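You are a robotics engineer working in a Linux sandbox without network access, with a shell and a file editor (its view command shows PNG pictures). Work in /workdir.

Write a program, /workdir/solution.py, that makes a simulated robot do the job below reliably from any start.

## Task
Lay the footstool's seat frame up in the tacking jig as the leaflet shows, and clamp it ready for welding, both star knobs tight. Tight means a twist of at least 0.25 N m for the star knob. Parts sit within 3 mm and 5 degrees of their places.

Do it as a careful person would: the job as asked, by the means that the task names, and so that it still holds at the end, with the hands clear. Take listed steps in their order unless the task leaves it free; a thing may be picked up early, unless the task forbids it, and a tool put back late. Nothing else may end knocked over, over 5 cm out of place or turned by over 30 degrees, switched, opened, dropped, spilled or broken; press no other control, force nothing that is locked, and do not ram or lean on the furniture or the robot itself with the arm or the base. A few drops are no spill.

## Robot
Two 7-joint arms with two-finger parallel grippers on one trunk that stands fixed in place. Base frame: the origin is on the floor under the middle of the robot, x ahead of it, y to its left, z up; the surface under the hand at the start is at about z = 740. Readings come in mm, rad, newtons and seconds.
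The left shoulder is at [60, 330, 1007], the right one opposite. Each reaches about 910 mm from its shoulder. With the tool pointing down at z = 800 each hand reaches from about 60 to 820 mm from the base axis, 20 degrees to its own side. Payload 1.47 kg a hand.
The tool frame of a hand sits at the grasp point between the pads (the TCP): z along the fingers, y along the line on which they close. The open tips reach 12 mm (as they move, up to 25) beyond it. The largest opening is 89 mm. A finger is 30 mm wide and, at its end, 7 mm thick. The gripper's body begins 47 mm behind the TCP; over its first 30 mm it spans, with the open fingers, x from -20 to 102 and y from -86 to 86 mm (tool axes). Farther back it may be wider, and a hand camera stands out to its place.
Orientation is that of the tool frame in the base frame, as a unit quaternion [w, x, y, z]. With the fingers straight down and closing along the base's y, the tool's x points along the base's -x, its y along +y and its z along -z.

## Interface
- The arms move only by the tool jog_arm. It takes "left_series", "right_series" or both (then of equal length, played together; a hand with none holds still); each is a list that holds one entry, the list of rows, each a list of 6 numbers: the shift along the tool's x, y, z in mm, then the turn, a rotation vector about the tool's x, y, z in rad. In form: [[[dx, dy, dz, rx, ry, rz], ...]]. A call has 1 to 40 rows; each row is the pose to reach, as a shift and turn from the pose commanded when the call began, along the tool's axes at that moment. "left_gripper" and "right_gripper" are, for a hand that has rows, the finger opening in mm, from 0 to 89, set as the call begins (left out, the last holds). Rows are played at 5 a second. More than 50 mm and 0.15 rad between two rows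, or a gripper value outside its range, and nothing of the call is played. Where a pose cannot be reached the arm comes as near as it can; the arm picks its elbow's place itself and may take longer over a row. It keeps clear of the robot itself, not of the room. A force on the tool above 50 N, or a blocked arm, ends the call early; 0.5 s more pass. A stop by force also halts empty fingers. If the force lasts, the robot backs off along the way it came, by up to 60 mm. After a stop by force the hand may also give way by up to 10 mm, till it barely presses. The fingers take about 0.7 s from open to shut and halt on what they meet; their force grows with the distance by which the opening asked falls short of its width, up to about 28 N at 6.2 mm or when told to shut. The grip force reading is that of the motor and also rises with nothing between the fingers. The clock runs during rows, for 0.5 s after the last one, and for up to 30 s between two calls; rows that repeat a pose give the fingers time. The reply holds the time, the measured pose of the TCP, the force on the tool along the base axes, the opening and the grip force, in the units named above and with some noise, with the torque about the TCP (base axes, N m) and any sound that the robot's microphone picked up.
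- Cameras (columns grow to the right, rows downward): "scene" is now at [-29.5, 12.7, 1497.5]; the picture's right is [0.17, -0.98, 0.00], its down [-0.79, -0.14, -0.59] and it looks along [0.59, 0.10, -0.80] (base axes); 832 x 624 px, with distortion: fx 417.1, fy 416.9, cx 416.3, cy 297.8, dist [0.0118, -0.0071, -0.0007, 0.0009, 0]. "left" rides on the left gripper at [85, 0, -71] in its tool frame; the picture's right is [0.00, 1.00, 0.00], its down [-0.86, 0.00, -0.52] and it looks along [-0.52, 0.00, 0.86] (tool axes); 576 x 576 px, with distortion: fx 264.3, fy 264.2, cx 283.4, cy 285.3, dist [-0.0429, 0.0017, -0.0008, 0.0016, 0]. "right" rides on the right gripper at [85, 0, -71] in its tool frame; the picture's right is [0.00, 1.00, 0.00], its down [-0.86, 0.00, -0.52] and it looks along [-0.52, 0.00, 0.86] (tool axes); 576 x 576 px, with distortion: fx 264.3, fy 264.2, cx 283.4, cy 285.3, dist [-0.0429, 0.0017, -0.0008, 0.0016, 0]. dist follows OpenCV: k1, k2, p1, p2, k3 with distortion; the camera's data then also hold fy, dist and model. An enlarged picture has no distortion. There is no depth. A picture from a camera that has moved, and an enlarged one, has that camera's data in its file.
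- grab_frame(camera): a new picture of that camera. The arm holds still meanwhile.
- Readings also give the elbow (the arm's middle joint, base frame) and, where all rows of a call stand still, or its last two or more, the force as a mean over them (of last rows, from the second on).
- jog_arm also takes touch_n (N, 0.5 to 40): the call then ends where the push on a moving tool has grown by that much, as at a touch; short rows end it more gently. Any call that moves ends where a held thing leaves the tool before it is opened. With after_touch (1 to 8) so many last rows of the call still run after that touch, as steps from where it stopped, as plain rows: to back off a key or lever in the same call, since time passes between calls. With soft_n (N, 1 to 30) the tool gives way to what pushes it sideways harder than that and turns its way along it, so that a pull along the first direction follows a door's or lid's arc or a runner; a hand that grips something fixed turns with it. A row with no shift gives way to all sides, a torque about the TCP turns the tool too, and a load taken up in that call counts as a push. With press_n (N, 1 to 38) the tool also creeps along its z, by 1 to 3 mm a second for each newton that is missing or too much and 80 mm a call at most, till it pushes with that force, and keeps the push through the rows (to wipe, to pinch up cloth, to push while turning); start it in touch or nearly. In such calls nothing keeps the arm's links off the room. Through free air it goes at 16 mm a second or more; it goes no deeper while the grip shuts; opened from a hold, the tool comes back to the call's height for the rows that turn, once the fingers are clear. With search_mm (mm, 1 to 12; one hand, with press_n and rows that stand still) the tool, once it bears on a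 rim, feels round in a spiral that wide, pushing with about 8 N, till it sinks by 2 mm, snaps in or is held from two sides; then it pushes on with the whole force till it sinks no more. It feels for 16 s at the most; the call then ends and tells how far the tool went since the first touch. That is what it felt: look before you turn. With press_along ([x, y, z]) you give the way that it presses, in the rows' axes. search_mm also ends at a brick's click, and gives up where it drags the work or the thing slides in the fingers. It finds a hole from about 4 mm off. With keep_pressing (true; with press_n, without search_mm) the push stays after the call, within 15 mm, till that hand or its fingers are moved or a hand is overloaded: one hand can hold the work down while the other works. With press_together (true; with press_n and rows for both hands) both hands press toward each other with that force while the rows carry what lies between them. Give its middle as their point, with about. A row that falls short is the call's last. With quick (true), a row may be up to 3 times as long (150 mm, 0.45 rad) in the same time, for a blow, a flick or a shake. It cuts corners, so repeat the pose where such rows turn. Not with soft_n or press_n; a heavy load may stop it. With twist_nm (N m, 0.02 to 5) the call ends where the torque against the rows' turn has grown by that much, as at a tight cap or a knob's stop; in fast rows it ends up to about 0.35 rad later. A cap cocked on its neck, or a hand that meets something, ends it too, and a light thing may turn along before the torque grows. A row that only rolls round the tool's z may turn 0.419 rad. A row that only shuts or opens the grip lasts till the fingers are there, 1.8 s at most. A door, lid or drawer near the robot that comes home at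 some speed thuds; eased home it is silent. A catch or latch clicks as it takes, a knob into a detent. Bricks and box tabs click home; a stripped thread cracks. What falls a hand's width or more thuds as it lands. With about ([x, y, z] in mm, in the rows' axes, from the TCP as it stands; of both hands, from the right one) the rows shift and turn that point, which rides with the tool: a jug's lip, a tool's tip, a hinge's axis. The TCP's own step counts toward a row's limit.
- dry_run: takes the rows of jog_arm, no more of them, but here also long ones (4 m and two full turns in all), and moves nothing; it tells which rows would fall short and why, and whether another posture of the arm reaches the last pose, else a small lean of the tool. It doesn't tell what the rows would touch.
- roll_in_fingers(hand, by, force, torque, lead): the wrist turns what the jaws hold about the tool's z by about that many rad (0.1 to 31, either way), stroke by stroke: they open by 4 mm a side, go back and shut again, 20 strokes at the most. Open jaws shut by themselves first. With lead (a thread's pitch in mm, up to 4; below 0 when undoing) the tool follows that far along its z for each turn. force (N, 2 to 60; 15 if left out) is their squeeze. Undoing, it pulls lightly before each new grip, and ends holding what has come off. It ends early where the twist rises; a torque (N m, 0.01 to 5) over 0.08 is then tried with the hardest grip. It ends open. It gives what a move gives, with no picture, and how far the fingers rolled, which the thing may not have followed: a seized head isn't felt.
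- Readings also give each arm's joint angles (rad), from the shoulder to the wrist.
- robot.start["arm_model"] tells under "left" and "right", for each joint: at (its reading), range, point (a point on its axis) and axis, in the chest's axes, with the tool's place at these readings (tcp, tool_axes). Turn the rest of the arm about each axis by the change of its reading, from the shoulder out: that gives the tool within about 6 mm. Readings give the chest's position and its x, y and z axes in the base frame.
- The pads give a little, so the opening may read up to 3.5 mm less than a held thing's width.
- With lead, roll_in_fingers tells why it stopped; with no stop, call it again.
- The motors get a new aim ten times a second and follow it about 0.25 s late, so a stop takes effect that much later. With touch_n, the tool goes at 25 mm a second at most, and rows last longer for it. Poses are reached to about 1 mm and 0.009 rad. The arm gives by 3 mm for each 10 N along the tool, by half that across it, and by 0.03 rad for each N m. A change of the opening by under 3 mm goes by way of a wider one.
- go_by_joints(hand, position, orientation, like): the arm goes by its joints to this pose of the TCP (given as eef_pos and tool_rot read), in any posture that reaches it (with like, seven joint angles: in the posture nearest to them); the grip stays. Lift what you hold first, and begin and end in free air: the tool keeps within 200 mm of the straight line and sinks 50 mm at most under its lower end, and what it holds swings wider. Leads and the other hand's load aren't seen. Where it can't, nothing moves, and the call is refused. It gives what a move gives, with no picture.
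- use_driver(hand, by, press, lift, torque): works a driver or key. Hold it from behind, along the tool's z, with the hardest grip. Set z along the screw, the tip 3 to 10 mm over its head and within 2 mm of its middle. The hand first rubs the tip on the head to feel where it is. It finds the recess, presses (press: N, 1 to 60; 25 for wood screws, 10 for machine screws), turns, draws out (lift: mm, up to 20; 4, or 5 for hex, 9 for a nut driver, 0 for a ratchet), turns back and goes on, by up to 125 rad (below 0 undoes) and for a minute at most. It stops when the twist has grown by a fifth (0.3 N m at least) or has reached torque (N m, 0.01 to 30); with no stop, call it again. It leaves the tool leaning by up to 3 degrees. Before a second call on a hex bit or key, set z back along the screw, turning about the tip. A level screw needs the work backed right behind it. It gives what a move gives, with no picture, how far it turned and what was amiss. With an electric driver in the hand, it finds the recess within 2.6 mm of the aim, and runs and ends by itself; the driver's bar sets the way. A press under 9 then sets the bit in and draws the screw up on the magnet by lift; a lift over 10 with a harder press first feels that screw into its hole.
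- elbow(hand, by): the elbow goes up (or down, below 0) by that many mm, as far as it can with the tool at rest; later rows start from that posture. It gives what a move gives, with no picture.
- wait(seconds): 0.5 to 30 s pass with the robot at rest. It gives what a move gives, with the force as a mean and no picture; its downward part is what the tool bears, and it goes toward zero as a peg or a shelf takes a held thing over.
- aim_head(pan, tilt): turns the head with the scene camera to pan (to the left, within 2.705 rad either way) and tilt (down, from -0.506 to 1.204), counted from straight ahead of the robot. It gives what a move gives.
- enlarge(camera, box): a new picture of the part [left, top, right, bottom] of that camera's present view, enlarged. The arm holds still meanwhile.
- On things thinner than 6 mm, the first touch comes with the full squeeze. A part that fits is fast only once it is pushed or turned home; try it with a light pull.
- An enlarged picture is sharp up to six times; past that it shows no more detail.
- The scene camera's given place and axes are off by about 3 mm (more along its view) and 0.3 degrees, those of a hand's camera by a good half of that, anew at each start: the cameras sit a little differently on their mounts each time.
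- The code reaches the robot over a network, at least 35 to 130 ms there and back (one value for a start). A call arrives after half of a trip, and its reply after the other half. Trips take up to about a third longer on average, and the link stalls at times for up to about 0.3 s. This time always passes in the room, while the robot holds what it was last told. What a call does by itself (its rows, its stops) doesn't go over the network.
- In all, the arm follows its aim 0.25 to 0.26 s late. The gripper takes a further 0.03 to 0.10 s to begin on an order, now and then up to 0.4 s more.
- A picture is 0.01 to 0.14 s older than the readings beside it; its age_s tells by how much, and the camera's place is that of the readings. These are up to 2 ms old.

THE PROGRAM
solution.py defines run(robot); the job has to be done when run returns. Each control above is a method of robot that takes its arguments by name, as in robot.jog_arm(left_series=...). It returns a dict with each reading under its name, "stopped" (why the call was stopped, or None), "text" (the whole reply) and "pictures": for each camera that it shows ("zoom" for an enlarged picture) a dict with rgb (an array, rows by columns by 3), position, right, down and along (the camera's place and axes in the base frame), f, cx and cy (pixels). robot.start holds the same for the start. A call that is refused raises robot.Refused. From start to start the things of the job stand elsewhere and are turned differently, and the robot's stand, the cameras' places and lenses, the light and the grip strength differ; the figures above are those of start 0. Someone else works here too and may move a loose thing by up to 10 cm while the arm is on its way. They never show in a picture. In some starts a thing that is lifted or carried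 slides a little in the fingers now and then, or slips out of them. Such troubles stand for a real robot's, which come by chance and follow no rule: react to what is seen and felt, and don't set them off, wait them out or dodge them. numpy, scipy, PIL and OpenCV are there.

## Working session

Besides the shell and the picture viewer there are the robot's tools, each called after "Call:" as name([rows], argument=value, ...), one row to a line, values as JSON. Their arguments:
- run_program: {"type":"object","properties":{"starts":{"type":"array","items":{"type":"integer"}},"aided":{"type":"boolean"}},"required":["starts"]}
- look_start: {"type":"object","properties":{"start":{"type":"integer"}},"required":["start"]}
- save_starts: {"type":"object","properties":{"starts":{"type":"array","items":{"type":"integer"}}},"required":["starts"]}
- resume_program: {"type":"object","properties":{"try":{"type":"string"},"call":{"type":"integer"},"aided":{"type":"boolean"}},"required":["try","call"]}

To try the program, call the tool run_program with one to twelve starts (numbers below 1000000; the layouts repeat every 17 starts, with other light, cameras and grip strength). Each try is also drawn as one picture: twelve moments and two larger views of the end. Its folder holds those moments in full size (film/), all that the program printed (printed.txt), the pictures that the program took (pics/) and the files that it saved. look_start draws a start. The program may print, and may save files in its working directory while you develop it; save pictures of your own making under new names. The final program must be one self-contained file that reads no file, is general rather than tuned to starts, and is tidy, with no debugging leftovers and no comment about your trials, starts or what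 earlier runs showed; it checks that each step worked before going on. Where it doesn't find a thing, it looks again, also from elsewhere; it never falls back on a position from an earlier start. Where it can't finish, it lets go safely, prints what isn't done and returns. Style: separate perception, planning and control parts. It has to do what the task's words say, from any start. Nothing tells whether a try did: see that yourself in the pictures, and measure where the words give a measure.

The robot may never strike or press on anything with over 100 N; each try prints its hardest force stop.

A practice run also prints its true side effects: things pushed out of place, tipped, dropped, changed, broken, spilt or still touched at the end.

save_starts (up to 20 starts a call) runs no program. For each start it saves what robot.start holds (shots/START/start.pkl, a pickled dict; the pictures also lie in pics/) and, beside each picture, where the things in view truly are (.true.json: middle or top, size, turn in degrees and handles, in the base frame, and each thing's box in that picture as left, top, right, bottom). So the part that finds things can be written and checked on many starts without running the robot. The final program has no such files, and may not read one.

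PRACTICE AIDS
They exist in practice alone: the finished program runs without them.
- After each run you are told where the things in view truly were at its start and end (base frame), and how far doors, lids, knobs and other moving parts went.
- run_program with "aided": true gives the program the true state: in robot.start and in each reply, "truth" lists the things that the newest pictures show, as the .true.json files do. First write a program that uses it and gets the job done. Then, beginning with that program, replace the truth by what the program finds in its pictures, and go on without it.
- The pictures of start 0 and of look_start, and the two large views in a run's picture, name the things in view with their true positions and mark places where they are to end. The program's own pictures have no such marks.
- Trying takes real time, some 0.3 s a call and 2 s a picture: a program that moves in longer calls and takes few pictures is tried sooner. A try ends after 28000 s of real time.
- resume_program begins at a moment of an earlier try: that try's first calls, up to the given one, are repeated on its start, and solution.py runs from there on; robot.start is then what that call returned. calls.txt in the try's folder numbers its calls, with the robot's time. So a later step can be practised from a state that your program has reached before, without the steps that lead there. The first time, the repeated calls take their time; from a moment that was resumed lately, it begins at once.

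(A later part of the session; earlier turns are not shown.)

```bash
cd /workdir; wc -l dev/src/*.py; ls runs | tail -30; df -h . | tail -1
```

```text
   107 dev/src/00_head.py
   164 dev/src/10_models.py
   282 dev/src/20_views.py
    97 dev/src/25_terrain.py
   296 dev/src/30_parts.py
   106 dev/src/40_kin.py
   528 dev/src/50_plan.py
   205 dev/src/60_control.py
   397 dev/src/70_job.py
  2182 total
014_start20
014_start21
014_start25
014_start30
015_start4
016_start13
017_start35
017_start36
017_start37
017_start38
017_start42
017_start44
017_start47
017_start48
018_start14
018_start6
019_start14
019_start6
020_start42
020_start48
020_start52
020_start54
020_start55
020_start57
020_start59
020_start60
020_start61
020_start63
020_start64
020_start65
/dev/vda        252G  4.9G   77G   6% /
```

```bash
cd /workdir; cat dev/src/70_job.py
```

```text
# =============================================================================
# The job
# =============================================================================

BOARD_VIEWS = (((-60, 400, -20), 0.0, 0.35), ((60, 380, -20), 1.3, 0.1), ((60, 330, -20), -1.5, 0.15))
JIG_VIEWS = ((-2.4, 0.0), (-1.3, 0.55), (-0.3, 0.1), (0.0, 0.6), (1.3, 0.05))     # (yaw, tilt), left hand
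HEAD_AIMS = ((0.0, 0.9), (0.5, 0.9), (-0.5, 0.9), (0.0, 0.6))                       # (pan, tilt)
# How high over its place a part first meets something.
ENTRY = {PIN: 8.0, LONG_TUBE: 36.0, SHORT_TUBE: 20.0, THIN_TUBE: 20.0, SOCKET: 20.0, BAR: 26.0, KNOB: 14.0}
THREAD_START = 7.5      # how high over its place a knob's thread takes
TIGHT = 0.45            # N m
MAX_SETBACKS = 20
MAX_STEPS = 80


def shortfall(parts):
    """How many of each kind are lacking among some parts."""
    return {kind: count for kind in LEAFLET_ORDER
            if (count := len(kind.places) - sum(part.kind is kind for part in parts)) > 0}


class Job:
    """Holds what is known about the bench and works through the leaflet."""

    def __init__(self, rig):
        self.rig = rig
        self.jig = None
        self.grounds = []       # the bench without the parts: with generous, and with scant outlines
        self.parts = []
        self.tight = set()      # the places of the knobs that are tight
        self.carried = None     # the move whose part is in a hand
        self.suspect = None     # the part with which the last step went wrong
        self.setbacks = 0
        self.failures = []      # tool poses with which a step went wrong

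    def goal(self, kind, place):
        return self.jig @ kind.places[place]

    def terrain(self, without=None, scant=True):
        return self.grounds[scant].with_parts([part for part in self.parts if part is not without])

    def plan(self, ask):
        """What a planner answers that keeps well clear of the clutter; else, one that goes nearer."""
        answers = (ask(Planner(self.jig, ground, self.parts, self.failures)) for ground in self.grounds)
        return next(filter(None, answers), None)

    # ---- getting about

    def go(self, arm, tool, grip=None, cargo=None):
        """Take a hand, and the part in it, to a pose by a clear way."""
        points = np.zeros((0, 3)) if cargo is None else carry(cargo.held, skin([cargo.part.kind.corners], 8.0))
        opening = round(max(arm.opening, grip or 0))
        stations = self.plan(lambda planner: plan_route(arm.side, arm.aim, tool, opening, points,
                                                        planner.around(cargo and cargo.part)))
        if stations is None:
            raise Trouble(f"there is no clear way for the {arm.side} hand")
        arm.travel(*stations, grip=grip)

    def park(self, *sides):
        for side in sides:
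            arm, tool = self.rig.arms[side], parking_pose(side)
            if np.linalg.norm((arm.aim - tool)[:3, 3]) > 5:
                self.go(arm, tool)

    # ---- looking round

    def tour(self, side, close):
        """Wide views of one half of the board from a hand's camera; on request also close ones of the plate."""
        arm, sign, wide, near = self.rig.arms[side], SIDES[side], [], []
        plate = carry(self.jig, box_corners(-PLATE * (1.05, 0.95, 0), PLATE * (1.05, 0.95, 0)))
        veer = (0.0, 0.35, -0.35)[self.setbacks % 3]       # each new look is from somewhere else
        for target, yaw, tilt in BOARD_VIEWS:
            target = carry(self.jig, np.multiply(target, (1, sign, 1)))
            tool = overview_pose(side, target, (yaw + veer) * sign, tilt, 400)
            if tool is not None:
                arm.travel(tool, grip=MAX_OPENING)
                wide.append(self.rig.look(side))
        for index, (yaw, tilt) in enumerate(JIG_VIEWS):
            tool = overview_pose(side, self.jig[:3, 3], (yaw + veer) * sign, tilt, 320)
            if tool is not None and (close or index in (0, 2)):
                arm.travel(tool)
                near += [self.rig.look(side, plate)] if close else []
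                wide += [self.rig.look(side)] if index in (0, 2) else []
        arm.travel(parking_pose(side))
        near += [self.rig.look(side, plate)] if close else []
        return wide, near

    def ring_views(self, side):
        """Views of a ring from as near as a held part will be."""
        arm, sign, views = self.rig.arms[side], SIDES[side], []
        hole = carry(self.jig, HOLES[0] * (1, -sign, 1))
        for yaw in (0.3, -1.3):
            tools = viewing_poses(hole, sign * yaw + np.linspace(-0.4, 0.4, 5), (0.0, 0.2, 0.4), [165], (0.2,))
            costs = strain(side, tools) + crowding(side, tools, (MAX_OPENING,), self.terrain(scant=False))
            if np.isfinite(costs.min()):
                self.go(arm, tools[costs.argmin()])
                views.append(self.rig.look(side, hole + box_corners((-30, -30, 0), (30, 30, 0))))
        self.park(side)
        return views

    def half_views(self):
        return [self.rig.look("scene", carry(self.jig, box_corners((-270, -40 * sign, -26), (300, 570 * sign, 0))))
                for sign in SIDES.values()]

    def set_up(self):
        """Find the jig, calibrate the cameras on it, and find the parts."""
        rig = self.rig
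        for side, arm in rig.arms.items():
            arm.take_posture(parking_pose(side))
        if self.setbacks:
            rig.aim_head(*HEAD_AIMS[self.setbacks % len(HEAD_AIMS) - 1])
        self.jig, self.parts = find_jig(rig.look("scene")), []
        if self.jig is None:
            raise Trouble("the jig is not in sight")
        plate = carry(self.jig, box_corners(-PLATE * (1.05, 0.95, 0), PLATE * (1.05, 0.95, 0)))
        close, wide = [rig.look("scene", plate)], self.half_views()
        balance_colours(rig.cameras["scene"], close, self.jig)
        for side in SIDES:
            far, near = self.tour(side, close=True)
            balance_colours(rig.cameras[side], near, self.jig)
            fit_base_error(rig.cameras[side], far + near)
            wide, close = wide + far, close + near
        self.align(close)
        self.take_stock(wide)
        self.align(close + [view for side in SIDES for view in self.ring_views(side)])

    def align(self, views):
        for view in views:
            view.refresh()
        result = calibrate(views, self.jig)
        if result is None or result[1] > 0.6:
            raise Trouble("the jig's rings could not be made out")
        self.jig = result[0]

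    def take_stock(self, views):
        """Bring the list of parts and the map of the bench up to date."""
        for view in views:
            view.refresh()
        grid = work_area(self.jig, 1.0)
        fixtures = [bench := find_bench(views, self.jig)] + [carry(self.jig, solid) for solid in JIG_SOLIDS]
        bare = Terrain(grid, np.zeros(grid.shape, np.float32)).with_solids(fixtures)
        kept, doubtful = [], []
        for part in self.parts:
            around = bare.with_parts([other for other in self.parts if other is not part])
            if part.place is None:
                seen = relocate(part, views, around)
                kept += [seen] if seen.match > GOOD_MATCH and part is not self.suspect else []
            elif part.kind is KNOB:
                seen = locate_on_stud(replace(part, pose=self.goal(KNOB, part.place)), views, around)
                kept += [seen] if seen.match > 0.35 or part.place in self.tight else []
            elif self.is_seated(seen := locate_in_jig(part, self.without_rings(part, views), around)):
                kept.append(part)
            elif seen.match > 0.1 and part is not self.suspect:
                doubtful.append(part)
        kept += find_parts(shortfall(kept), views, bare, work_area(self.jig, 2.5), kept,
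                           FAIR_MATCH if self.parts else GOOD_MATCH)
        for part in kept:
            places = [place for place in range(len(part.kind.places)) if self.is_seated(replace(part, place=place))]
            if part.place is None and places:
                part.place, part.pose = places[0], self.goal(part.kind, places[0])
        for part in doubtful:
            if part.kind in shortfall(kept) and not any(overlap(part, other) for other in kept):
                kept.append(part)
        self.parts, self.suspect = kept, None
        clutter = find_clutter(views, self.jig, bench, self.parts)
        self.grounds = [Terrain(grid, heights).with_solids(fixtures) for heights in (clutter, trimmed(clutter))]

    def survey(self):
        self.park(*SIDES)
        self.take_stock(self.half_views() + [view for side in SIDES for view in self.tour(side, False)[0]])

    def is_seated(self, seen):
        offset, angle = misplacement(seen, self.goal(seen.kind, seen.place))
        return seen.match > 0.35 and offset < 2.7 and angle < np.radians(4)

    def watch(self, part, *cameras):
        """Close views of a part; for a pin, without the rings that share its colour."""
        return self.without_rings(part, [self.rig.look_at(name, part) for name in cameras])

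    def without_rings(self, part, views):
        rings = [carry(self.jig, hole + circle(RING_RADIUS + 1.5)) for hole in HOLES]
        return [view.ignoring(rings) for view in views] if part.kind is PIN else views

    # ---- handling one part

    def approach(self, arm, part, tool, opening):
        """Hover over a part and see where exactly it lies; returns the correction to its pose."""
        self.go(arm, shift(HOVER * Z) @ tool, opening)
        views, terrain = [], self.terrain(part)
        for cameras in ([arm.side], ["scene", *(side for side in SIDES if side != arm.side)]):
            views += self.watch(part, *cameras)
            seen = relocate(part, views, terrain)
            offset, angle = misplacement(seen, part.pose)
            if seen.match > 0.5 and offset < 3.5 and angle < 0.15:
                correction, part.pose = seen.pose @ inverse(part.pose), seen.pose
                arm.trim(shift(HOVER * Z) @ correction @ tool)
                return correction
        raise Trouble(f"a {part.kind.name} is not where it was")

    def drag(self, arm, slide):
        part = slide.part
        path = self.approach(arm, part, slide.pick, 0.0) @ slide.path
        if not arm.feel(shift(-3 * Z) @ path[0], 2.0, gently=10) or arm.pose[2, 3] > path[0, 2, 3] + 3:
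            raise Trouble(f"the fingertips did not land on a {part.kind.name}")
        rows = [arm.aim] * 4 + [row for a, b in zip(path, path[1:]) for row in glide(arm.side, a, b, 4.0)]
        arm.press(rows, 12.0 if part.kind.is_rod else 5.0)
        arm.travel(shift(4 * Z) @ arm.aim, step=2.0)
        arm.travel(shift(HOVER * Z) @ arm.aim, step=15.0)
        part.pose = slide.target
        self.survey()

    def grip(self, arm, move):
        """Close the fingers on a part."""
        kind = move.part.kind
        move.pick = self.approach(arm, move.part, move.pick, move.opening) @ move.pick
        if arm.feel(move.pick, 3.0) and arm.pose[2, 3] > move.pick[2, 3] + 1.5:
            raise Trouble(f"the fingers touched something on the way to a {kind.name}")
        arm.set_grip(0.0)
        if not arm.holds(move.width):
            raise Trouble(f"the fingers missed a {kind.name}")

    def lift(self, arm, move):
        self.carried, move.part.place = move, None
        error = inverse(arm.pose) @ move.pick      # the jaws take out what lies across them
        move.held = shift(error[:3, 3] * (X + Z)) @ turn(rotation_vector(error) * Y) @ move.held
        arm.travel(shift(HOVER * Z) @ move.pick, step=15.0)

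    def check_hold(self, arm, move):
        """The pose in which the part now sits in the fingers; None if it can't be made out."""
        kind = move.part.kind
        if not arm.holds(move.width):
            raise Trouble(f"a {kind.name} slipped in the fingers")
        guess = Part(kind, arm.pose @ move.held)
        views = self.watch(guess, *SIDES, *["scene"] * kind.is_rod)
        seen = locate_in_hand(guess, arm.pose, views, self.terrain(move.part))
        return inverse(arm.pose) @ seen.pose if seen.match > 0.15 else None

    def adapt(self, move, held):
        """Fit a move to the hold that was seen; returns whether a way was found."""
        offset, angle = misplacement(Part(move.part.kind, held), move.held)
        onward = replace(move, held=held)
        if offset > 3.0 or angle > 0.05:
            onward = self.plan(lambda planner: planner.carry_on(onward))
        if onward:
            move.held, move.target, move.place = held, onward.target, onward.place
        return bool(onward)

    def set_down(self, arm, move):
        """Lower the held part till it rests on the board."""
        arm.travel(shift(HOVER / 2 * Z) @ move.release, step=15.0)
        arm.feel(shift(-4 * Z) @ move.release, 3.0, gently=12)
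        if arm.pose[2, 3] > move.release[2, 3] + 8:
            raise Trouble(f"something lies where a {move.part.kind.name} was to be set down")

    def put_in(self, arm, move):
        """Lower the held part into its place, a knob as far as it goes unturned; returns whether it went in."""
        kind = move.part.kind
        nudges = np.outer((-1, 1), self.jig[:3, 0]) if kind in (SHORT_TUBE, THIN_TUBE) else ()
        start = shift((ENTRY[kind] + 6) * Z) @ move.release
        arm.travel(shift((arm.aim - start)[2, 3] * Z) @ start, step=15.0)
        if not arm.feel(start, 3.0):
            arm.trim(start)
            if arm.insert(shift((kind is KNOB) * THREAD_START * Z) @ move.release, nudges):
                return True
        arm.travel(shift((start[2, 3] + 20 - arm.aim[2, 3]) * Z) @ arm.aim, step=15.0)
        return False

    def deliver(self, arm, move):
        """Take the held part to where it goes, by how it is seen to sit in the fingers."""
        for _ in range(5):
            self.go(arm, shift(HOVER * Z) @ (release := move.release), cargo=move)
            held = self.check_hold(arm, move)
            if not (held is not None and self.adapt(move, held)) and move.place is not None:
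                break
            if np.any(np.abs(move.release - release) > (0.05, 0.05, 0.05, 4.0)):
                continue
            if move.place is None:
                return self.set_down(arm, move)
            if self.put_in(arm, move):
                return
        raise Trouble(f"a {move.part.kind.name} would not go into its place")

    def tighten(self, arm, move):
        """Run the knob down its stud till the twist rises."""
        left = 2 * np.pi * (THREAD_START / THREAD_PITCH + 5)
        while left > 1:
            rolled, met = arm.screw(min(left, 31.0), TIGHT)
            left -= max(rolled, 3.0)
            if met:
                self.tight.add(move.place)
                return
        raise Trouble("a star knob does not come tight")

    def let_go(self, arm, move):
        if arm.opening < move.width + 2 * RELEASE_GAP:
            arm.set_grip(move.width + 2 * RELEASE_GAP)
        self.carried = None
        arm.travel(shift(HOVER * Z) @ arm.aim, step=15.0)

    def carry_out(self, move):
        arm, part = self.rig.arms[move.side], move.part
        self.park(*(side for side in SIDES if side != move.side))
        if isinstance(move, Slide):
            return self.drag(arm, move)
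        self.grip(arm, move)
        if not (part.kind is KNOB and part.place is not None):      # a knob on its stud stays there
            self.lift(arm, move)
            self.deliver(arm, move)
        part.place = move.place
        part.pose = move.target if move.place is None else self.goal(part.kind, move.place)
        if part.kind is KNOB and move.place is not None:
            self.carried = None
            self.tighten(arm, move)
        self.let_go(arm, move)
        views = self.watch(part, *SIDES)
        if move.place is None:
            part.pose = relocate(part, views, self.terrain(part)).pose
        elif not self.is_seated(locate_in_jig(part, views, self.terrain(part))):
            raise Trouble(f"a {part.kind.name} does not seem to sit in its place")

    def back_off(self):
        """Put a held part back where it came from, and lift the hands clear."""
        move, self.carried = self.carried, None
        if move and (arm := self.rig.arms[move.side]).opening > 5:
            self.failures.append(move.release)
            with contextlib.suppress(Trouble):
                self.go(arm, shift(HOVER * Z) @ move.pick, cargo=move)
            with contextlib.suppress(Trouble):
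                arm.feel(shift((move.pick[2, 3] - 2 - arm.aim[2, 3]) * Z) @ arm.aim, 3.0, gently=12)
            arm.set_grip(arm.opening + 2 * RELEASE_GAP + 1)
        for arm in self.rig.arms.values():
            if arm.pose[2, 3] < PLATE_Z + 100:
                if arm.reading("finger_force") > 10 and arm.opening > 2:
                    arm.set_grip(arm.opening + 8)
                with contextlib.suppress(Trouble):
                    arm.travel(shift(HOVER * Z) @ arm.aim, step=15.0)

    # ---- the whole

    def missing(self):
        """The kinds of which not all are in place, in the leaflet's order."""
        return list(shortfall([part for part in self.parts if part.place is not None
                               and (part.kind is not KNOB or part.place in self.tight)]))

    def next_move(self):
        kind = self.missing()[0]
        slack = [part for part in self.parts if part.kind is kind is KNOB
                 and part.place is not None and part.place not in self.tight]
        move = self.plan(lambda planner: planner.move(slack[0], slack[0].pose, slack[0].place) if slack
                         else planner.next_move(kind))
        if move is None:
            raise Trouble(f"no {kind.name} can be brought to its place")
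        return move

    def recover(self):
        self.back_off()
        self.survey()

    def work(self):
        """Take one step after the other; after a setback, look at everything anew."""
        look_round = self.set_up
        for _ in range(MAX_STEPS):
            move = None
            try:
                if look_round:
                    look_round()
                    look_round = None
                if not self.missing():
                    return
                self.carry_out(move := self.next_move())
            except Trouble as trouble:
                if move:
                    self.failures.append(move.pick)
                    self.suspect = move.part
                self.setbacks += 1
                if self.setbacks > MAX_SETBACKS:
                    raise
                print(f"Looking again, as {trouble}.")
                look_round = look_round or self.recover
        raise Trouble("the work does not come to an end")


def run(robot):
    job = Job(Rig(robot))
    try:
        job.work()
        job.survey()
    except Trouble as trouble:
        print(f"Stopped, as {trouble}.")
        with contextlib.suppress(Trouble):
            job.back_off()
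    if job.missing():
        print(f"Not done: {', '.join(kind.name + 's' for kind in job.missing())}.")
    else:
        print("The frame is laid up and clamped.")
```

```bash
cd /workdir; cat dev/src/00_head.py dev/src/10_models.py
```

```text
"""Lay the footstool's seat frame up in the tacking jig and clamp it.

The leaflet's order is kept: stop pins, long tubes, short tubes, thin tubes,
leg sockets, clamp bars, star knobs.  The file has five parts: models (shapes
of the parts, the jig and the robot), perception, planning, control and the job.
Lengths are in mm, angles in rad; a pose is a 4 x 4 matrix in the base frame.
"""
import contextlib
import copy
import functools
import itertools
from dataclasses import dataclass, replace

import cv2
import numpy as np
from scipy.optimize import least_squares, linear_sum_assignment
from scipy.spatial import ConvexHull
from scipy.spatial.transform import Rotation

# =============================================================================
# Geometry
# =============================================================================

X, Y, Z = np.eye(3)


def unit(v):
    return v / np.maximum(np.linalg.norm(v, axis=-1, keepdims=True), 1e-9)


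def wrap(angle):
    return (angle + np.pi) % (2 * np.pi) - np.pi


def shift(vector):
    """The pose (or stack of poses) that shifts by a vector."""
    vector = np.asarray(vector, float)
    pose = np.tile(np.eye(4), vector.shape[:-1] + (1, 1))
    pose[..., :3, 3] = vector
    return pose


def turn(vector):
    """The pose (or stack of poses) that turns by a rotation vector."""
    vector = np.asarray(vector, float)
    pose = np.tile(np.eye(4), vector.shape[:-1] + (1, 1))
    matrices = Rotation.from_rotvec(vector.reshape(-1, 3)).as_matrix()
    pose[..., :3, :3] = matrices.reshape(vector.shape[:-1] + (3, 3))
    return pose


def spin(axis, angles):
    """Turns about one axis by one angle or by many."""
    return turn(np.multiply.outer(angles, axis))


def inverse(pose):
    return np.linalg.inv(pose)


def carry(pose, points):
    """Points given in the frame of a pose (or of each of a stack), in the outer frame."""
    moved = np.asarray(points, float) @ np.swapaxes(pose[..., :3, :3], -1, -2)
    return moved + (pose[..., None, :3, 3] if pose.ndim > 2 else pose[:3, 3])


def rotation_vector(pose):
    return Rotation.from_matrix(pose[..., :3, :3]).as_rotvec()


def heading(vector):
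    return np.arctan2(vector[..., 1], vector[..., 0])


def angle_between(a, b):
    return np.arccos(np.clip(np.sum(unit(a) * unit(b), axis=-1), -1, 1))


def box_corners(low, high):
    return np.array(list(itertools.product(*zip(low, high))), float)


def circle(radius, z=0.0, count=24):
    angles = np.linspace(0, 2 * np.pi, count, endpoint=False)
    return np.c_[radius * np.cos(angles), radius * np.sin(angles), np.full(count, z)]


def lathe(*profile, count=24):
    """The corners of a solid of revolution, from (radius, height) pairs."""
    return np.vstack([circle(radius, z, count) for radius, z in profile])


def skin(solids, spacing):
    """Points spread over the faces of convex solids."""
    points = list(solids)
    for corners in solids:
        for triangle in corners[ConvexHull(corners).simplices]:
            count = int(np.linalg.norm(triangle - np.roll(triangle, 1, 0), axis=1).max() * 2 / spacing) + 1
            a, b = np.triu_indices(count + 1)
            points.append(np.c_[a, b - a, count - b] @ triangle / count)
    points = np.vstack(points)
    return points[np.unique(np.round(points / spacing), axis=0, return_index=True)[1]]


def mirrored(x, y):
    return [(sx * x, sy * y) for sx in (-1, 1) for sy in (-1, 1)]


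# =============================================================================
# Models
# =============================================================================
# The jig's frame lies in the middle of the plate's top, with y along its long side.

BENCH_Z = 740.0
BOARD_Z = 750.0
PLATE_Z = 766.0
PLATE = np.array([115.0, 160.0, 16.0])      # half depth, half length, thickness
HOLES = np.array([(x, y, 0.0) for x, y in mirrored(97.5, 110)])
RING_RADIUS = 9.4
PEGS = mirrored(57, 107)
STUDS = [(0, -78), (0, 78)]
STUD_TOP = 46.0
STOP_HEIGHT = 10.0
STOPS = [(sorted((sx * x0, sx * x1)), sorted((sy * y0, sy * y1)))
         for x0, x1, y0, y1 in [(44, 60, 8, 16), (44, 60, 29, 37), (44, 60, 53, 61),
                                (57.5, 69.5, 62, 86), (68, 92, 140.5, 152.5),
                                (26, 44, 140.5, 152.5), (26, 40, 109, 119.5)]
         for sx, sy in mirrored(1, 1)]

# Solids are convex, and given by their corners.  The plate and a pin rack sit on one board.
PLATE_SOLID = box_corners(-PLATE, PLATE * (1, 1, 0))
STOP_SOLIDS = [box_corners((xs[0], ys[0], 0), (xs[1], ys[1], STOP_HEIGHT)) for xs, ys in STOPS]
BOARD_SOLID = box_corners((-200, -430, -26), (130, 430, -16))
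RACK_SOLID = box_corners((-174, 371, -16), (4, 399, -4))
JIG_SOLIDS = [BOARD_SOLID, RACK_SOLID, PLATE_SOLID, *STOP_SOLIDS,
              *[lathe((10.4, 0), (10.4, 12), (7.5, 17)) + (x, y, 0) for x, y in PEGS],
              *[lathe((4, 0), (4, STUD_TOP), count=12) + (x, y, 0) for x, y in STUDS]]

UPRIGHT, LYING, INVERTED = "upright", "lying", "inverted"
ATTITUDES = {UPRIGHT: np.eye(4), LYING: turn(np.pi / 2 * Y), INVERTED: turn(np.pi * X)}


@dataclass(frozen=True, eq=False)
class Kind:
    """A kind of part.  Its frame lies in its middle, z up as it sits in the jig, x along a rod."""
    name: str
    pieces: list        # (solid, colour); the first piece is the one to grip
    width: float        # across the jaws
    places: list        # its poses in the jig's frame
    repeats: int        # how often its shape repeats round z
    attitudes: tuple    # how it can come to rest
    reversible: bool    # whether it may go in upside down
    face: tuple = None  # (solid, colour) to look for, where the sides mirror what is round them

    @property
    def is_rod(self):
        return self.repeats == 2

    @property
    def looks(self):
        return [self.face] if self.face else self.pieces

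    @property
    def corners(self):
        return np.vstack([solid for solid, _ in self.pieces])

    @property
    def half(self):
        return self.corners.max(0)


def rod(name, size, chamfer, colour, places, yaw=0.0, face=None):
    halves = np.array(size) / 2 - chamfer * np.array([Y, Z])
    solid = np.unique(np.vstack([box_corners(-half, half) for half in halves]), axis=0)
    return Kind(name, [(solid, colour)], size[1],
                [shift(place) @ turn(yaw * Z) for place in places], 2, (UPRIGHT,), True, face)


def star(*profile):
    """A five-lobed solid of revolution, with a flank toward +x."""
    corners = lathe(*profile, count=40)
    corners[:, :2] -= 1.5 * np.cos(5 * heading(corners))[:, None] * unit(corners[:, :2])
    return corners


PIN = Kind("stop pin", [(lathe((7, -14), (7, 18.5), (4.75, 22)), "blue"),
                        (lathe((2.5, -22), (4, -19.5), (4, -14), count=16), "chrome")],
           14.0, [shift(hole + 14 * Z) for hole in HOLES], 24, (UPRIGHT, LYING), False)
LONG_TUBE = rod("long tube", (280, 20, 20), 1.4, "dark", [(-80, 0, 10), (80, 0, 10)], np.pi / 2)
SHORT_TUBE = rod("short tube", (139, 20, 20), 1.4, "dark", [(0, -130, 10), (0, 130, 10)])
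THIN_TUBE = rod("thin tube", (139, 15, 15), 1.2, "steel", [(0, y, 7.5) for y in (-45, 0, 45)],
                face=(box_corners((-69.5, -6.7, 6.9), (69.5, 6.7, 7.1)), "steel"))
SOCKET = Kind("leg socket", [(lathe((12.5, -21), (12.5, 21)), "dark")],
              25.0, [shift((x, y, 21)) for x, y in mirrored(56.5, 106.5)], 24, (UPRIGHT, LYING), True)
BAR = rod("clamp bar", (184, 20, 12), 0.0, "red", [(x, y, 26) for x, y in STUDS])
KNOB = Kind("star knob", [(star((16.5, -3), (18.5, -1), (18.5, 13), (16.5, 15)), "dark"),
                          (lathe((8.75, -15), (8.75, -3)), "brass")],
            37.8, [shift((x, y, 47)) for x, y in STUDS], 5, (UPRIGHT, LYING, INVERTED), False)
LEAFLET_ORDER = (PIN, LONG_TUBE, SHORT_TUBE, THIN_TUBE, SOCKET, BAR, KNOB)
THREAD_PITCH = 1.25


@dataclass(eq=False)
class Part:
    kind: Kind
    pose: np.ndarray
    match: float = 0.0      # how well the pictures bore it out, from 0 to 1
    place: int = None       # which of its kind's places it sits in

    @property
    def middle(self):
        return self.pose[:3, 3]

    @property
    def solids(self):
        return [carry(self.pose, solid) for solid, _ in self.kind.pieces]

    @property
    def attitude(self):
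        if abs(self.pose[2, 2]) < 0.7:
            return LYING
        return UPRIGHT if self.pose[2, 2] > 0 or self.kind.reversible else INVERTED

    @property
    def resting_frame(self):
        """A frame in its middle with z upward, and with x along it if it lies."""
        if self.attitude != LYING:
            return self.pose if self.pose[2, 2] > 0 else self.pose @ ATTITUDES[INVERTED]
        axis = self.pose[:3, 2]
        return shift(self.middle) @ turn(heading(axis) * Z) @ turn(-np.arcsin(axis[2]) * Y)


# The robot.  A tool pose with no lean and no yaw has its camera toward +x.
SIDES = {"left": 1, "right": -1}
SHOULDERS = {side: np.array([60.0, 330.0 * sign, 1007.0]) for side, sign in SIDES.items()}
DOWNWARD = np.diag([1.0, -1.0, -1.0, 1.0])
HAND_CAMERA = shift((85, 0, -71)) @ turn(-0.5434 * Y) @ turn(np.pi / 2 * Z)
MAX_OPENING = 89.0
PAD_HALF_WIDTH = 16.0


def tip_reach(opening):
    """How far the fingertips stand beyond the TCP; they swing on links."""
    return -28.4 + np.sqrt(53.6 ** 2 - (opening / 2 - 9.5) ** 2)


def finger_solids(opening):
    """Pad, bracket and links of both fingers as convex solids in the tool frame."""
    inner, tip = opening / 2, tip_reach(opening)

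    def slab(half_width, *outline):
        return np.array([(x, inner + y, tip + z) for x in (-half_width, half_width)
                         for y, z in outline], float)

    finger = [slab(PAD_HALF_WIDTH, (0, 0), (6.5, 0), (6.5, -41), (0, -41)),
              slab(8.5, (6, -6), (12.5, -7), (12.5, -45), (6, -45)),
              slab(14, (2, -40), (15, -40), (15, -72), (2, -72)),
              slab(9, (12, -44), (28, -56), (49, -68), (44, -85), (12, -72))]
    return finger + [solid * (1, -1, 1) for solid in finger]


HAND_SOLIDS = [
    np.vstack([box_corners((-21, -53, -46), (32, 53, -46)),
               box_corners((-38, -53, -150), (38, 53, -150))]),     # body
    lathe((55, -150), (55, -290), count=12),                        # flange and wrist
    box_corners((-58, -30, -122), (-30, 30, -82)),                  # box on its back
    np.array([(x, y, z) for y in (-14, 14)
              for x, z in ((73, -78), (95, -65), (111, -86), (87, -101))], float),   # camera
    np.array([(x, y, z) for y in (-7, 7)
              for x, z in ((30, -135), (30, -120), (85, -88), (85, -102))], float)]  # its stalk
```

```bash
cd /workdir; cat dev/src/60_control.py; cat dev/log.py; cat dev/tr.sh
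```

```text
# =============================================================================
# Control
# =============================================================================

class Trouble(Exception):
    """A step did not go as planned."""


class Arm:
    """One arm: keeps track of its commanded pose and plays paths given in the base frame."""

    def __init__(self, rig, side):
        self.rig, self.side = rig, side
        self.aim = self.pose

    def reading(self, name):
        return self.rig.readings[f"{self.side}_{name}"]

    @property
    def pose(self):
        w, x, y, z = self.reading("tool_rot")
        return shift(self.reading("eef_pos")) @ turn(Rotation.from_quat((x, y, z, w)).as_rotvec())

    @property
    def opening(self):
        return self.reading("gripper_width")

    def holds(self, width):
        return -4.5 < self.opening - width < 2.5

    def rows(self, path):
        steps = inverse(self.aim) @ np.asarray(path)
        return np.c_[steps[:, :3, 3], rotation_vector(steps)]

    def play(self, path, grip=None, **options):
        """Go through tool poses; returns why the arm stopped early, or None."""
        path = list(path)
        while path:
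            rows = self.rows(path[:40])
            too_far = np.flatnonzero(np.linalg.norm(rows[:, 3:], axis=1) > 2.8)
            count = too_far[0] if len(too_far) else len(rows)
            order = {f"{self.side}_series": [rows[:count].tolist()], **options}
            if grip is not None:
                order[f"{self.side}_gripper"] = float(grip)
            reply = self.rig.call("jog_arm", **order)
            if reply["stopped"] or any("out of reach" in key for key in reply):
                self.aim = self.pose
                return reply["stopped"] or "out of reach"
            self.aim, path = path[count - 1], path[count:]
        return None

    def travel(self, *stations, grip=None, step=45.0):
        """Move through free air by way of stations, with a short rest at each."""
        path, here = [], self.aim
        for station in stations:
            path += [*glide(self.side, here, station, step), station]
            here = station
        stopped = self.play(path, grip)
        if stopped:
            raise Trouble(f"the {self.side} arm was stopped: {stopped}")

    def trim(self, tool):
        """Come to a nearby pose as exactly as the motors allow."""
        for _ in range(3):
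            if (np.abs((self.pose - tool)[:3, 3]).max() < 0.6
                    and np.abs(rotation_vector(inverse(self.pose) @ tool)).max() < 0.007):
                break
            self.aim = self.pose
            self.travel(tool, step=15.0)
        self.aim = tool

    def feel(self, tool, force, gently=0.0):
        """Go straight to a pose, the last stretch slowly; returns whether a touch ended it sooner."""
        start = self.aim
        length = max(np.linalg.norm((tool - start)[:3, 3]), 1e-3)
        slow = min(gently, length)
        marks = np.r_[np.linspace(0, length - slow, int(np.ceil((length - slow) / 5)) + 1)[1:],
                      np.linspace(length - slow, length, int(np.ceil(slow / 1.5)) + 1)[1:], length]
        path = shift(np.outer(marks / length - 1, (tool - start)[:3, 3])) @ tool
        stopped = self.play(path, touch_n=force)
        if stopped and "as much as was asked" not in stopped:
            raise Trouble(f"the {self.side} arm was stopped: {stopped}")
        return bool(stopped)

        self.play([self.aim] * 2, opening)

    def sink(self, height, force):
        """Go slowly straight down to a height, unless the push grows by some force first."""
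        return self.feel(shift((height - self.aim[2, 3]) * Z) @ self.aim, force, np.inf)

    def press(self, path, force, **options):
        """Go through tool poses while pushing straight down."""
        stopped = self.play(path, press_n=force, press_along=(self.aim[:3, :3].T @ -Z).tolist(), **options)
        self.aim = self.pose
        return stopped

    def insert(self, seat, nudges=()):
        """Lower a held part till the tool is at its seat; returns whether it got there.

        Where the part catches, the hand tries some small shifts, then pushes, then feels round.
        """
        def height():
            return self.pose[2, 3] - seat[2, 3]

        self.sink(seat[2, 3] - 1.5, 4.0)
        for nudge in nudges:
            if height() > 12:
                self.trim(shift(nudge + (height() + 2) * Z) @ seat)
                self.sink(seat[2, 3] - 1.5, 4.0)
        searched = False
        for _ in range(2):
            if height() > 0.7:
                self.sink(seat[2, 3] - 1.5, 9.0)
            if height() > 2.0:
                self.press([self.aim] * 3, 10.0, search_mm=3.0)
                searched = True
        if searched and height() <= 2.0:
            self.feel(shift((self.aim - seat)[2, 3] * Z) @ seat, 3.0, np.inf)
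        return height() <= 2.0

    def screw(self, angle, torque):
        """Roll the knob between the jaws along its thread; returns how far, and whether the torque was met."""
        reply = self.rig.call("roll_in_fingers", hand=self.side, by=angle, force=25.0,
                              torque=torque, lead=THREAD_PITCH * np.sign(angle))
        self.aim = self.pose
        return abs(reply["fingers rolled"]), "torque asked for" in (reply["stopped"] or "")

    def take_posture(self, tool):
        """Go to a pose by the joints, into the posture with the elbow up."""
        x, y, z, w = Rotation.from_matrix(tool[:3, :3]).as_quat().tolist()
        self.rig.call("go_by_joints", hand=self.side, position=tool[:3, 3].tolist(),
                      orientation=[w, x, y, z], like=solve_arm(self.side, tool[None])[0][0].tolist())
        self.aim = tool if np.linalg.norm((self.pose - tool)[:3, 3]) < 2 else self.pose

    def solids(self):
        """Convex solids round the whole arm as it stands."""
        model = self.rig.robot.start["arm_model"][self.side]
        pose, joints = shift(self.rig.readings["chest position"]), []
        for point, axis, angle, zero in zip(model["point"], model["axis"],
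                                            self.reading("joint angles"), model["at"]):
            joints.append(carry(pose, point))
            pose = pose @ shift(point) @ turn(unit(np.array(axis)) * (angle - zero)) \
                @ shift(-np.array(point))
        ball = lathe((45, -66), (80, -25), (80, 25), (45, 66), count=10)
        links = [np.vstack([ball + a, ball + b]) for a, b in zip(joints, joints[1:6])]
        links.append(1.6 * ball + joints[1])
        return links + [carry(self.pose, solid) for solid in HAND_SOLIDS + finger_solids(self.opening)]


class Rig:
    """The robot: its latest readings, its two arms and its three cameras."""

    def __init__(self, robot):
        self.robot = robot
        self.readings = dict(robot.start)
        self.arms = {side: Arm(self, side) for side in SIDES}
        self.cameras = {name: Camera() for name in ("scene", *SIDES)}
        self.lenses = {name: View(picture, self.cameras[name])
                       for name, picture in robot.start["pictures"].items()}

    def call(self, control, **order):
        try:
            reply = getattr(self.robot, control)(**order)
        except self.robot.Refused as refusal:
            raise Trouble(f"{control} was refused: {refusal}") from None
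        self.readings.update(reply)
        return reply

    def aim_head(self, pan, tilt):
        self.call("aim_head", pan=pan, tilt=tilt)
        picture = self.call("grab_frame", camera="scene")["pictures"]["scene"]
        self.lenses["scene"] = View(picture, self.cameras["scene"])

    def look(self, name, points=None):
        """An enlarged view of some points from one camera; without points, a wide one."""
        lens = self.lenses[name]
        if name in self.arms:
            lens.given = self.arms[name].pose @ HAND_CAMERA
        lens.refresh()
        low, high = np.zeros(2), lens.size.astype(float)
        if points is not None:
            pixels = np.clip(lens.project(points), 0, lens.size)
            low, high = pixels.min(0), pixels.max(0)
        elif name in self.arms:
            low, high = lens.size * (0.08, 0), lens.size * (0.92, 0.84)
        size = lens.size * np.clip(((high - low) / lens.size).max(), 1 / 6, 1)
        corner = np.clip((low + high - size) / 2, 0, lens.size - size)
        box = np.r_[corner, corner + size].round().astype(int).tolist()
        picture = self.call("enlarge", camera=name, box=box)["pictures"]["zoom"]
        blockers = []
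        for side, arm in self.arms.items():
            solids = arm.solids()
            if side == name:
                solids = [carry(arm.pose, solid)
                          for solid in HAND_SOLIDS[:1] + finger_solids(arm.opening)]
            blockers += solids
        return View(picture, self.cameras[name], self.arms[name].pose if name in self.arms else None,
                    blockers)

    def look_at(self, name, part, margin=14.0):
        half = part.kind.half + margin
        return self.look(name, carry(part.pose, box_corners(-half, half)))


# ---- development logging (not part of the final program)
import pickle, time as _time, os as _os
_T0=_time.time(); _N=[0]; _LOG=open('log.txt','w'); _RIG=[None]
def _p(*a):
    print(f"[{_N[0]} {_RIG[0].readings['time_s'] if _RIG[0] else 0:.0f}]",*a,file=_LOG,flush=True)
def _r(a,n=1): return np.round(np.asarray(a,float),n).tolist()
_SEEN={'time_s','stopped','text','pictures','chest position','chest axes','head pan, tilt','fingers rolled','strokes'}
_call=Rig.call
def call(self,control,**o):
    _RIG[0]=self; _N[0]+=1
    r=_call(self,control,**o)
    side=o.get('hand') or ('left' if 'left_series' in o else 'right')
    if control in('roll_in_fingers',) or 'search_mm' in o: _p('  ROLL' if 'hand' in o else '  SEARCH',r[side+'_eef_pos'],r.get('fingers rolled') or r.get(f'the {side} tool went since the first touch'),(r['stopped'] or '').split('hand): ')[-1][:70])
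    elif r['stopped'] and 'as much as was asked' not in r['stopped'] or any('out of reach' in k for k in r): _p('  stop:',(r['stopped'] or [k for k in r if 'reach' in k][0]).replace('the force on the tool changed by as much as was asked','touch').replace('the commanded pose','cmd')[:150],_r(r[side+'_eef_pos']),'F',r[side+'_contact_force'],'w',r[side+'_gripper_width'])
    for k in r:
        if k not in _SEEN and not k.startswith(('left','right','the left','the right','stopped in row')) and 'cx and cy' not in k: _p('  key',k,str(r[k])[:150])
    return r
Rig.call=call
def _draw(part,views,tag):
    ims=[]
    for v in views[:6]:
        px=v.project(carry(part.pose,part.kind.corners)); sc=v.pixels_per_mm(part.middle)
        lo,hi=np.clip(px.min(0)-14*sc,0,v.size),np.clip(px.max(0)+14*sc,0,v.size); w=(hi-lo).max()
        if w<5: continue
        o=(lo+hi)/2-w/2; k=400/w
        im=cv2.warpAffine(np.clip(v.colour*1.3,0,255).astype(np.uint8),np.array([[k,0,-k*o[0]],[0,k,-k*o[1]]]),(400,400),flags=cv2.INTER_CUBIC)
        e=find_edges(v,part,1.5)
        if e is not None:
            for p,q,s in zip((v.project(e.points)-o)*k,(v.project(e.points+e.planes*e.gaps[:,None])-o)*k,e.strength):
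                cv2.circle(im,tuple(np.round(q).astype(int)),1,(int(255*(1-s)),int(255*s),0),-1)
                cv2.circle(im,tuple(np.round(p).astype(int)),0,(255,255,255),-1)
        cv2.putText(im,f'{_N[0]} {tag} {part.match:.2f}',(4,18),0,.55,(255,255,0),2); ims.append(im)
    if ims: cv2.imwrite(f'd{_N[0]:03d}_{tag}.jpg',np.hstack(ims)[...,::-1])
def _pk(v): return dict(name=[n for n,c in _RIG[0].cameras.items() if c is v.camera][0],rgb=cv2.imencode('.png',v.rgb)[1],f=v.focal,cx=v.centre[0]+.5,cy=v.centre[1]+.5,position=v.given[:3,3],right=v.given[:3,0],down=v.given[:3,1],along=v.given[:3,2],tool=v.tool,blockers=v.blockers)
def _dump(tag,views,**more):
    j=_JOB[0]
    pickle.dump(dict(views=[_pk(v) for v in views],cams={n:vars(c) for n,c in _RIG[0].cameras.items()},jig=j.jig,parts=[(p.kind.name,p.pose,p.place) for p in j.parts],**more),open(f'v{_N[0]:03d}_{tag}.pkl','wb'))
_JOB=[None]; _QUIET=[False]
def _wrapfit(name,tag):
    f=globals()[name]
    def g(part,*a,**k):
        r=f(part,*a,**k); views=[x for x in a if isinstance(x,list)][0]
        if not _QUIET[0]:
            ax=a[0] if tag=='hand' else np.eye(4)
            _p(f'  {tag} m{r.match:.2f} d',_r((r.middle-part.middle)@ax[:3,:3]),'deg',_r(np.degrees(rotation_vector(r.pose@inverse(part.pose))@ax[:3,:3])))
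            _draw(r,views,tag); _dump(tag,views,kind=part.kind.name,guess=part.pose,fit=r.pose,tool=ax)
        return r
    globals()[name]=g
for _n,_t in (('relocate','loose'),('locate_in_hand','hand'),('locate_in_jig','seat')): _wrapfit(_n,_t)
def _wrap(cls,name,before=None,after=None):
    f=getattr(cls,name)
    def g(self,*a,**k):
        if before: before(self,*a,**k)
        r=f(self,*a,**k)
        if after: after(self,r,*a,**k)
        return r
    setattr(cls,name,g)
_lean=lambda t:int(round(np.degrees(angle_between(t[:3,2],-Z))))
def _stock0(j,views): _JOB[0]=j; _QUIET[0]=True; _dump('stock',views); j._old=list(j.parts)
def _stock1(j,r,views):
    _QUIET[0]=False
    _p('STOCK',len(j.parts),'placed',sum(p.place is not None for p in j.parts),'jig',_r(j.jig[:3,3],2),'real',round(_time.time()-_T0))
    for p in j.parts:
        if j._old and not any(o.kind is p.kind and np.linalg.norm(o.middle-p.middle)<2 and o.place==p.place for o in j._old): _p('   new',p.kind.name,_r(p.middle),'yaw',_r(np.degrees(heading(p.pose[:3,0])),0),'z axis',_r(p.pose[:3,2],2),'m',round(p.match,2),p.place)
_wrap(Job,'take_stock',_stock0,_stock1)
_wrap(Job,'carry_out',lambda j,m:_p('SLIDE',m.part.kind.name,_r(m.part.middle,0),'>',_r(m.target[:3,3],0),_r(np.degrees([heading(m.part.pose[:3,0]),heading(m.target[:3,0])]),0),m.side,_lean(m.path[0])) if isinstance(m,Slide) else _p('MOVE',m.part.kind.name,m.part.attitude,_r(m.part.middle,0),'>',m.place,m.side,f'c{m.cost:.1f} lean {_lean(m.pick)}/{_lean(m.target@inverse(m.held))} open {m.opening}'))
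_wrap(Planner,'carry_on',None,lambda p,r,m:_p('  CARRY ON',r and (r.place,_r(r.target[:3,3],0),round(r.cost,1),_lean(r.release))))
_wrap(Arm,'feel',None,lambda a,r,tool,force,gently=0:(gently or r) and _p('  feel',r,'err',_r((a.pose-tool)[:3,3]),f'{force:.0f}N'))
_wrap(Arm,'set_grip',None,lambda a,r,o:o==0 and _p('  grip',a.opening,a.reading('finger_force'),'F',a.reading('contact_force')))
_ti=Trouble.__init__
def _tinit(self,m): _ti(self,m); _p('TROUBLE',m[:100],[a.opening for a in _RIG[0].arms.values()])
Trouble.__init__=_tinit
MAX_SETBACKS=7
_run=run
def run(robot):
    _run(robot); import resource; _p('END real',round(_time.time()-_T0),'cpu',round(_time.process_time()),'rss',resource.getrusage(resource.RUSAGE_SELF).ru_maxrss//1024)
#!/bin/bash
# tr.sh run_dir : log lines from the MOVE before each trouble to the stock after it
awk '/MOVE|SLIDE/{buf=""} {buf=buf $0 "\n"} /TROUBLE/{printf "%s",buf; buf=""; next} /STOCK|   new/{if(seen||1){if(NR>3)print; buf=""}}' /workdir/runs/$1/log.txt | sed 's/; cmd is now the measured one//; s/deg \[/d[/; s/stopped in row//' | cut -c1-165
```

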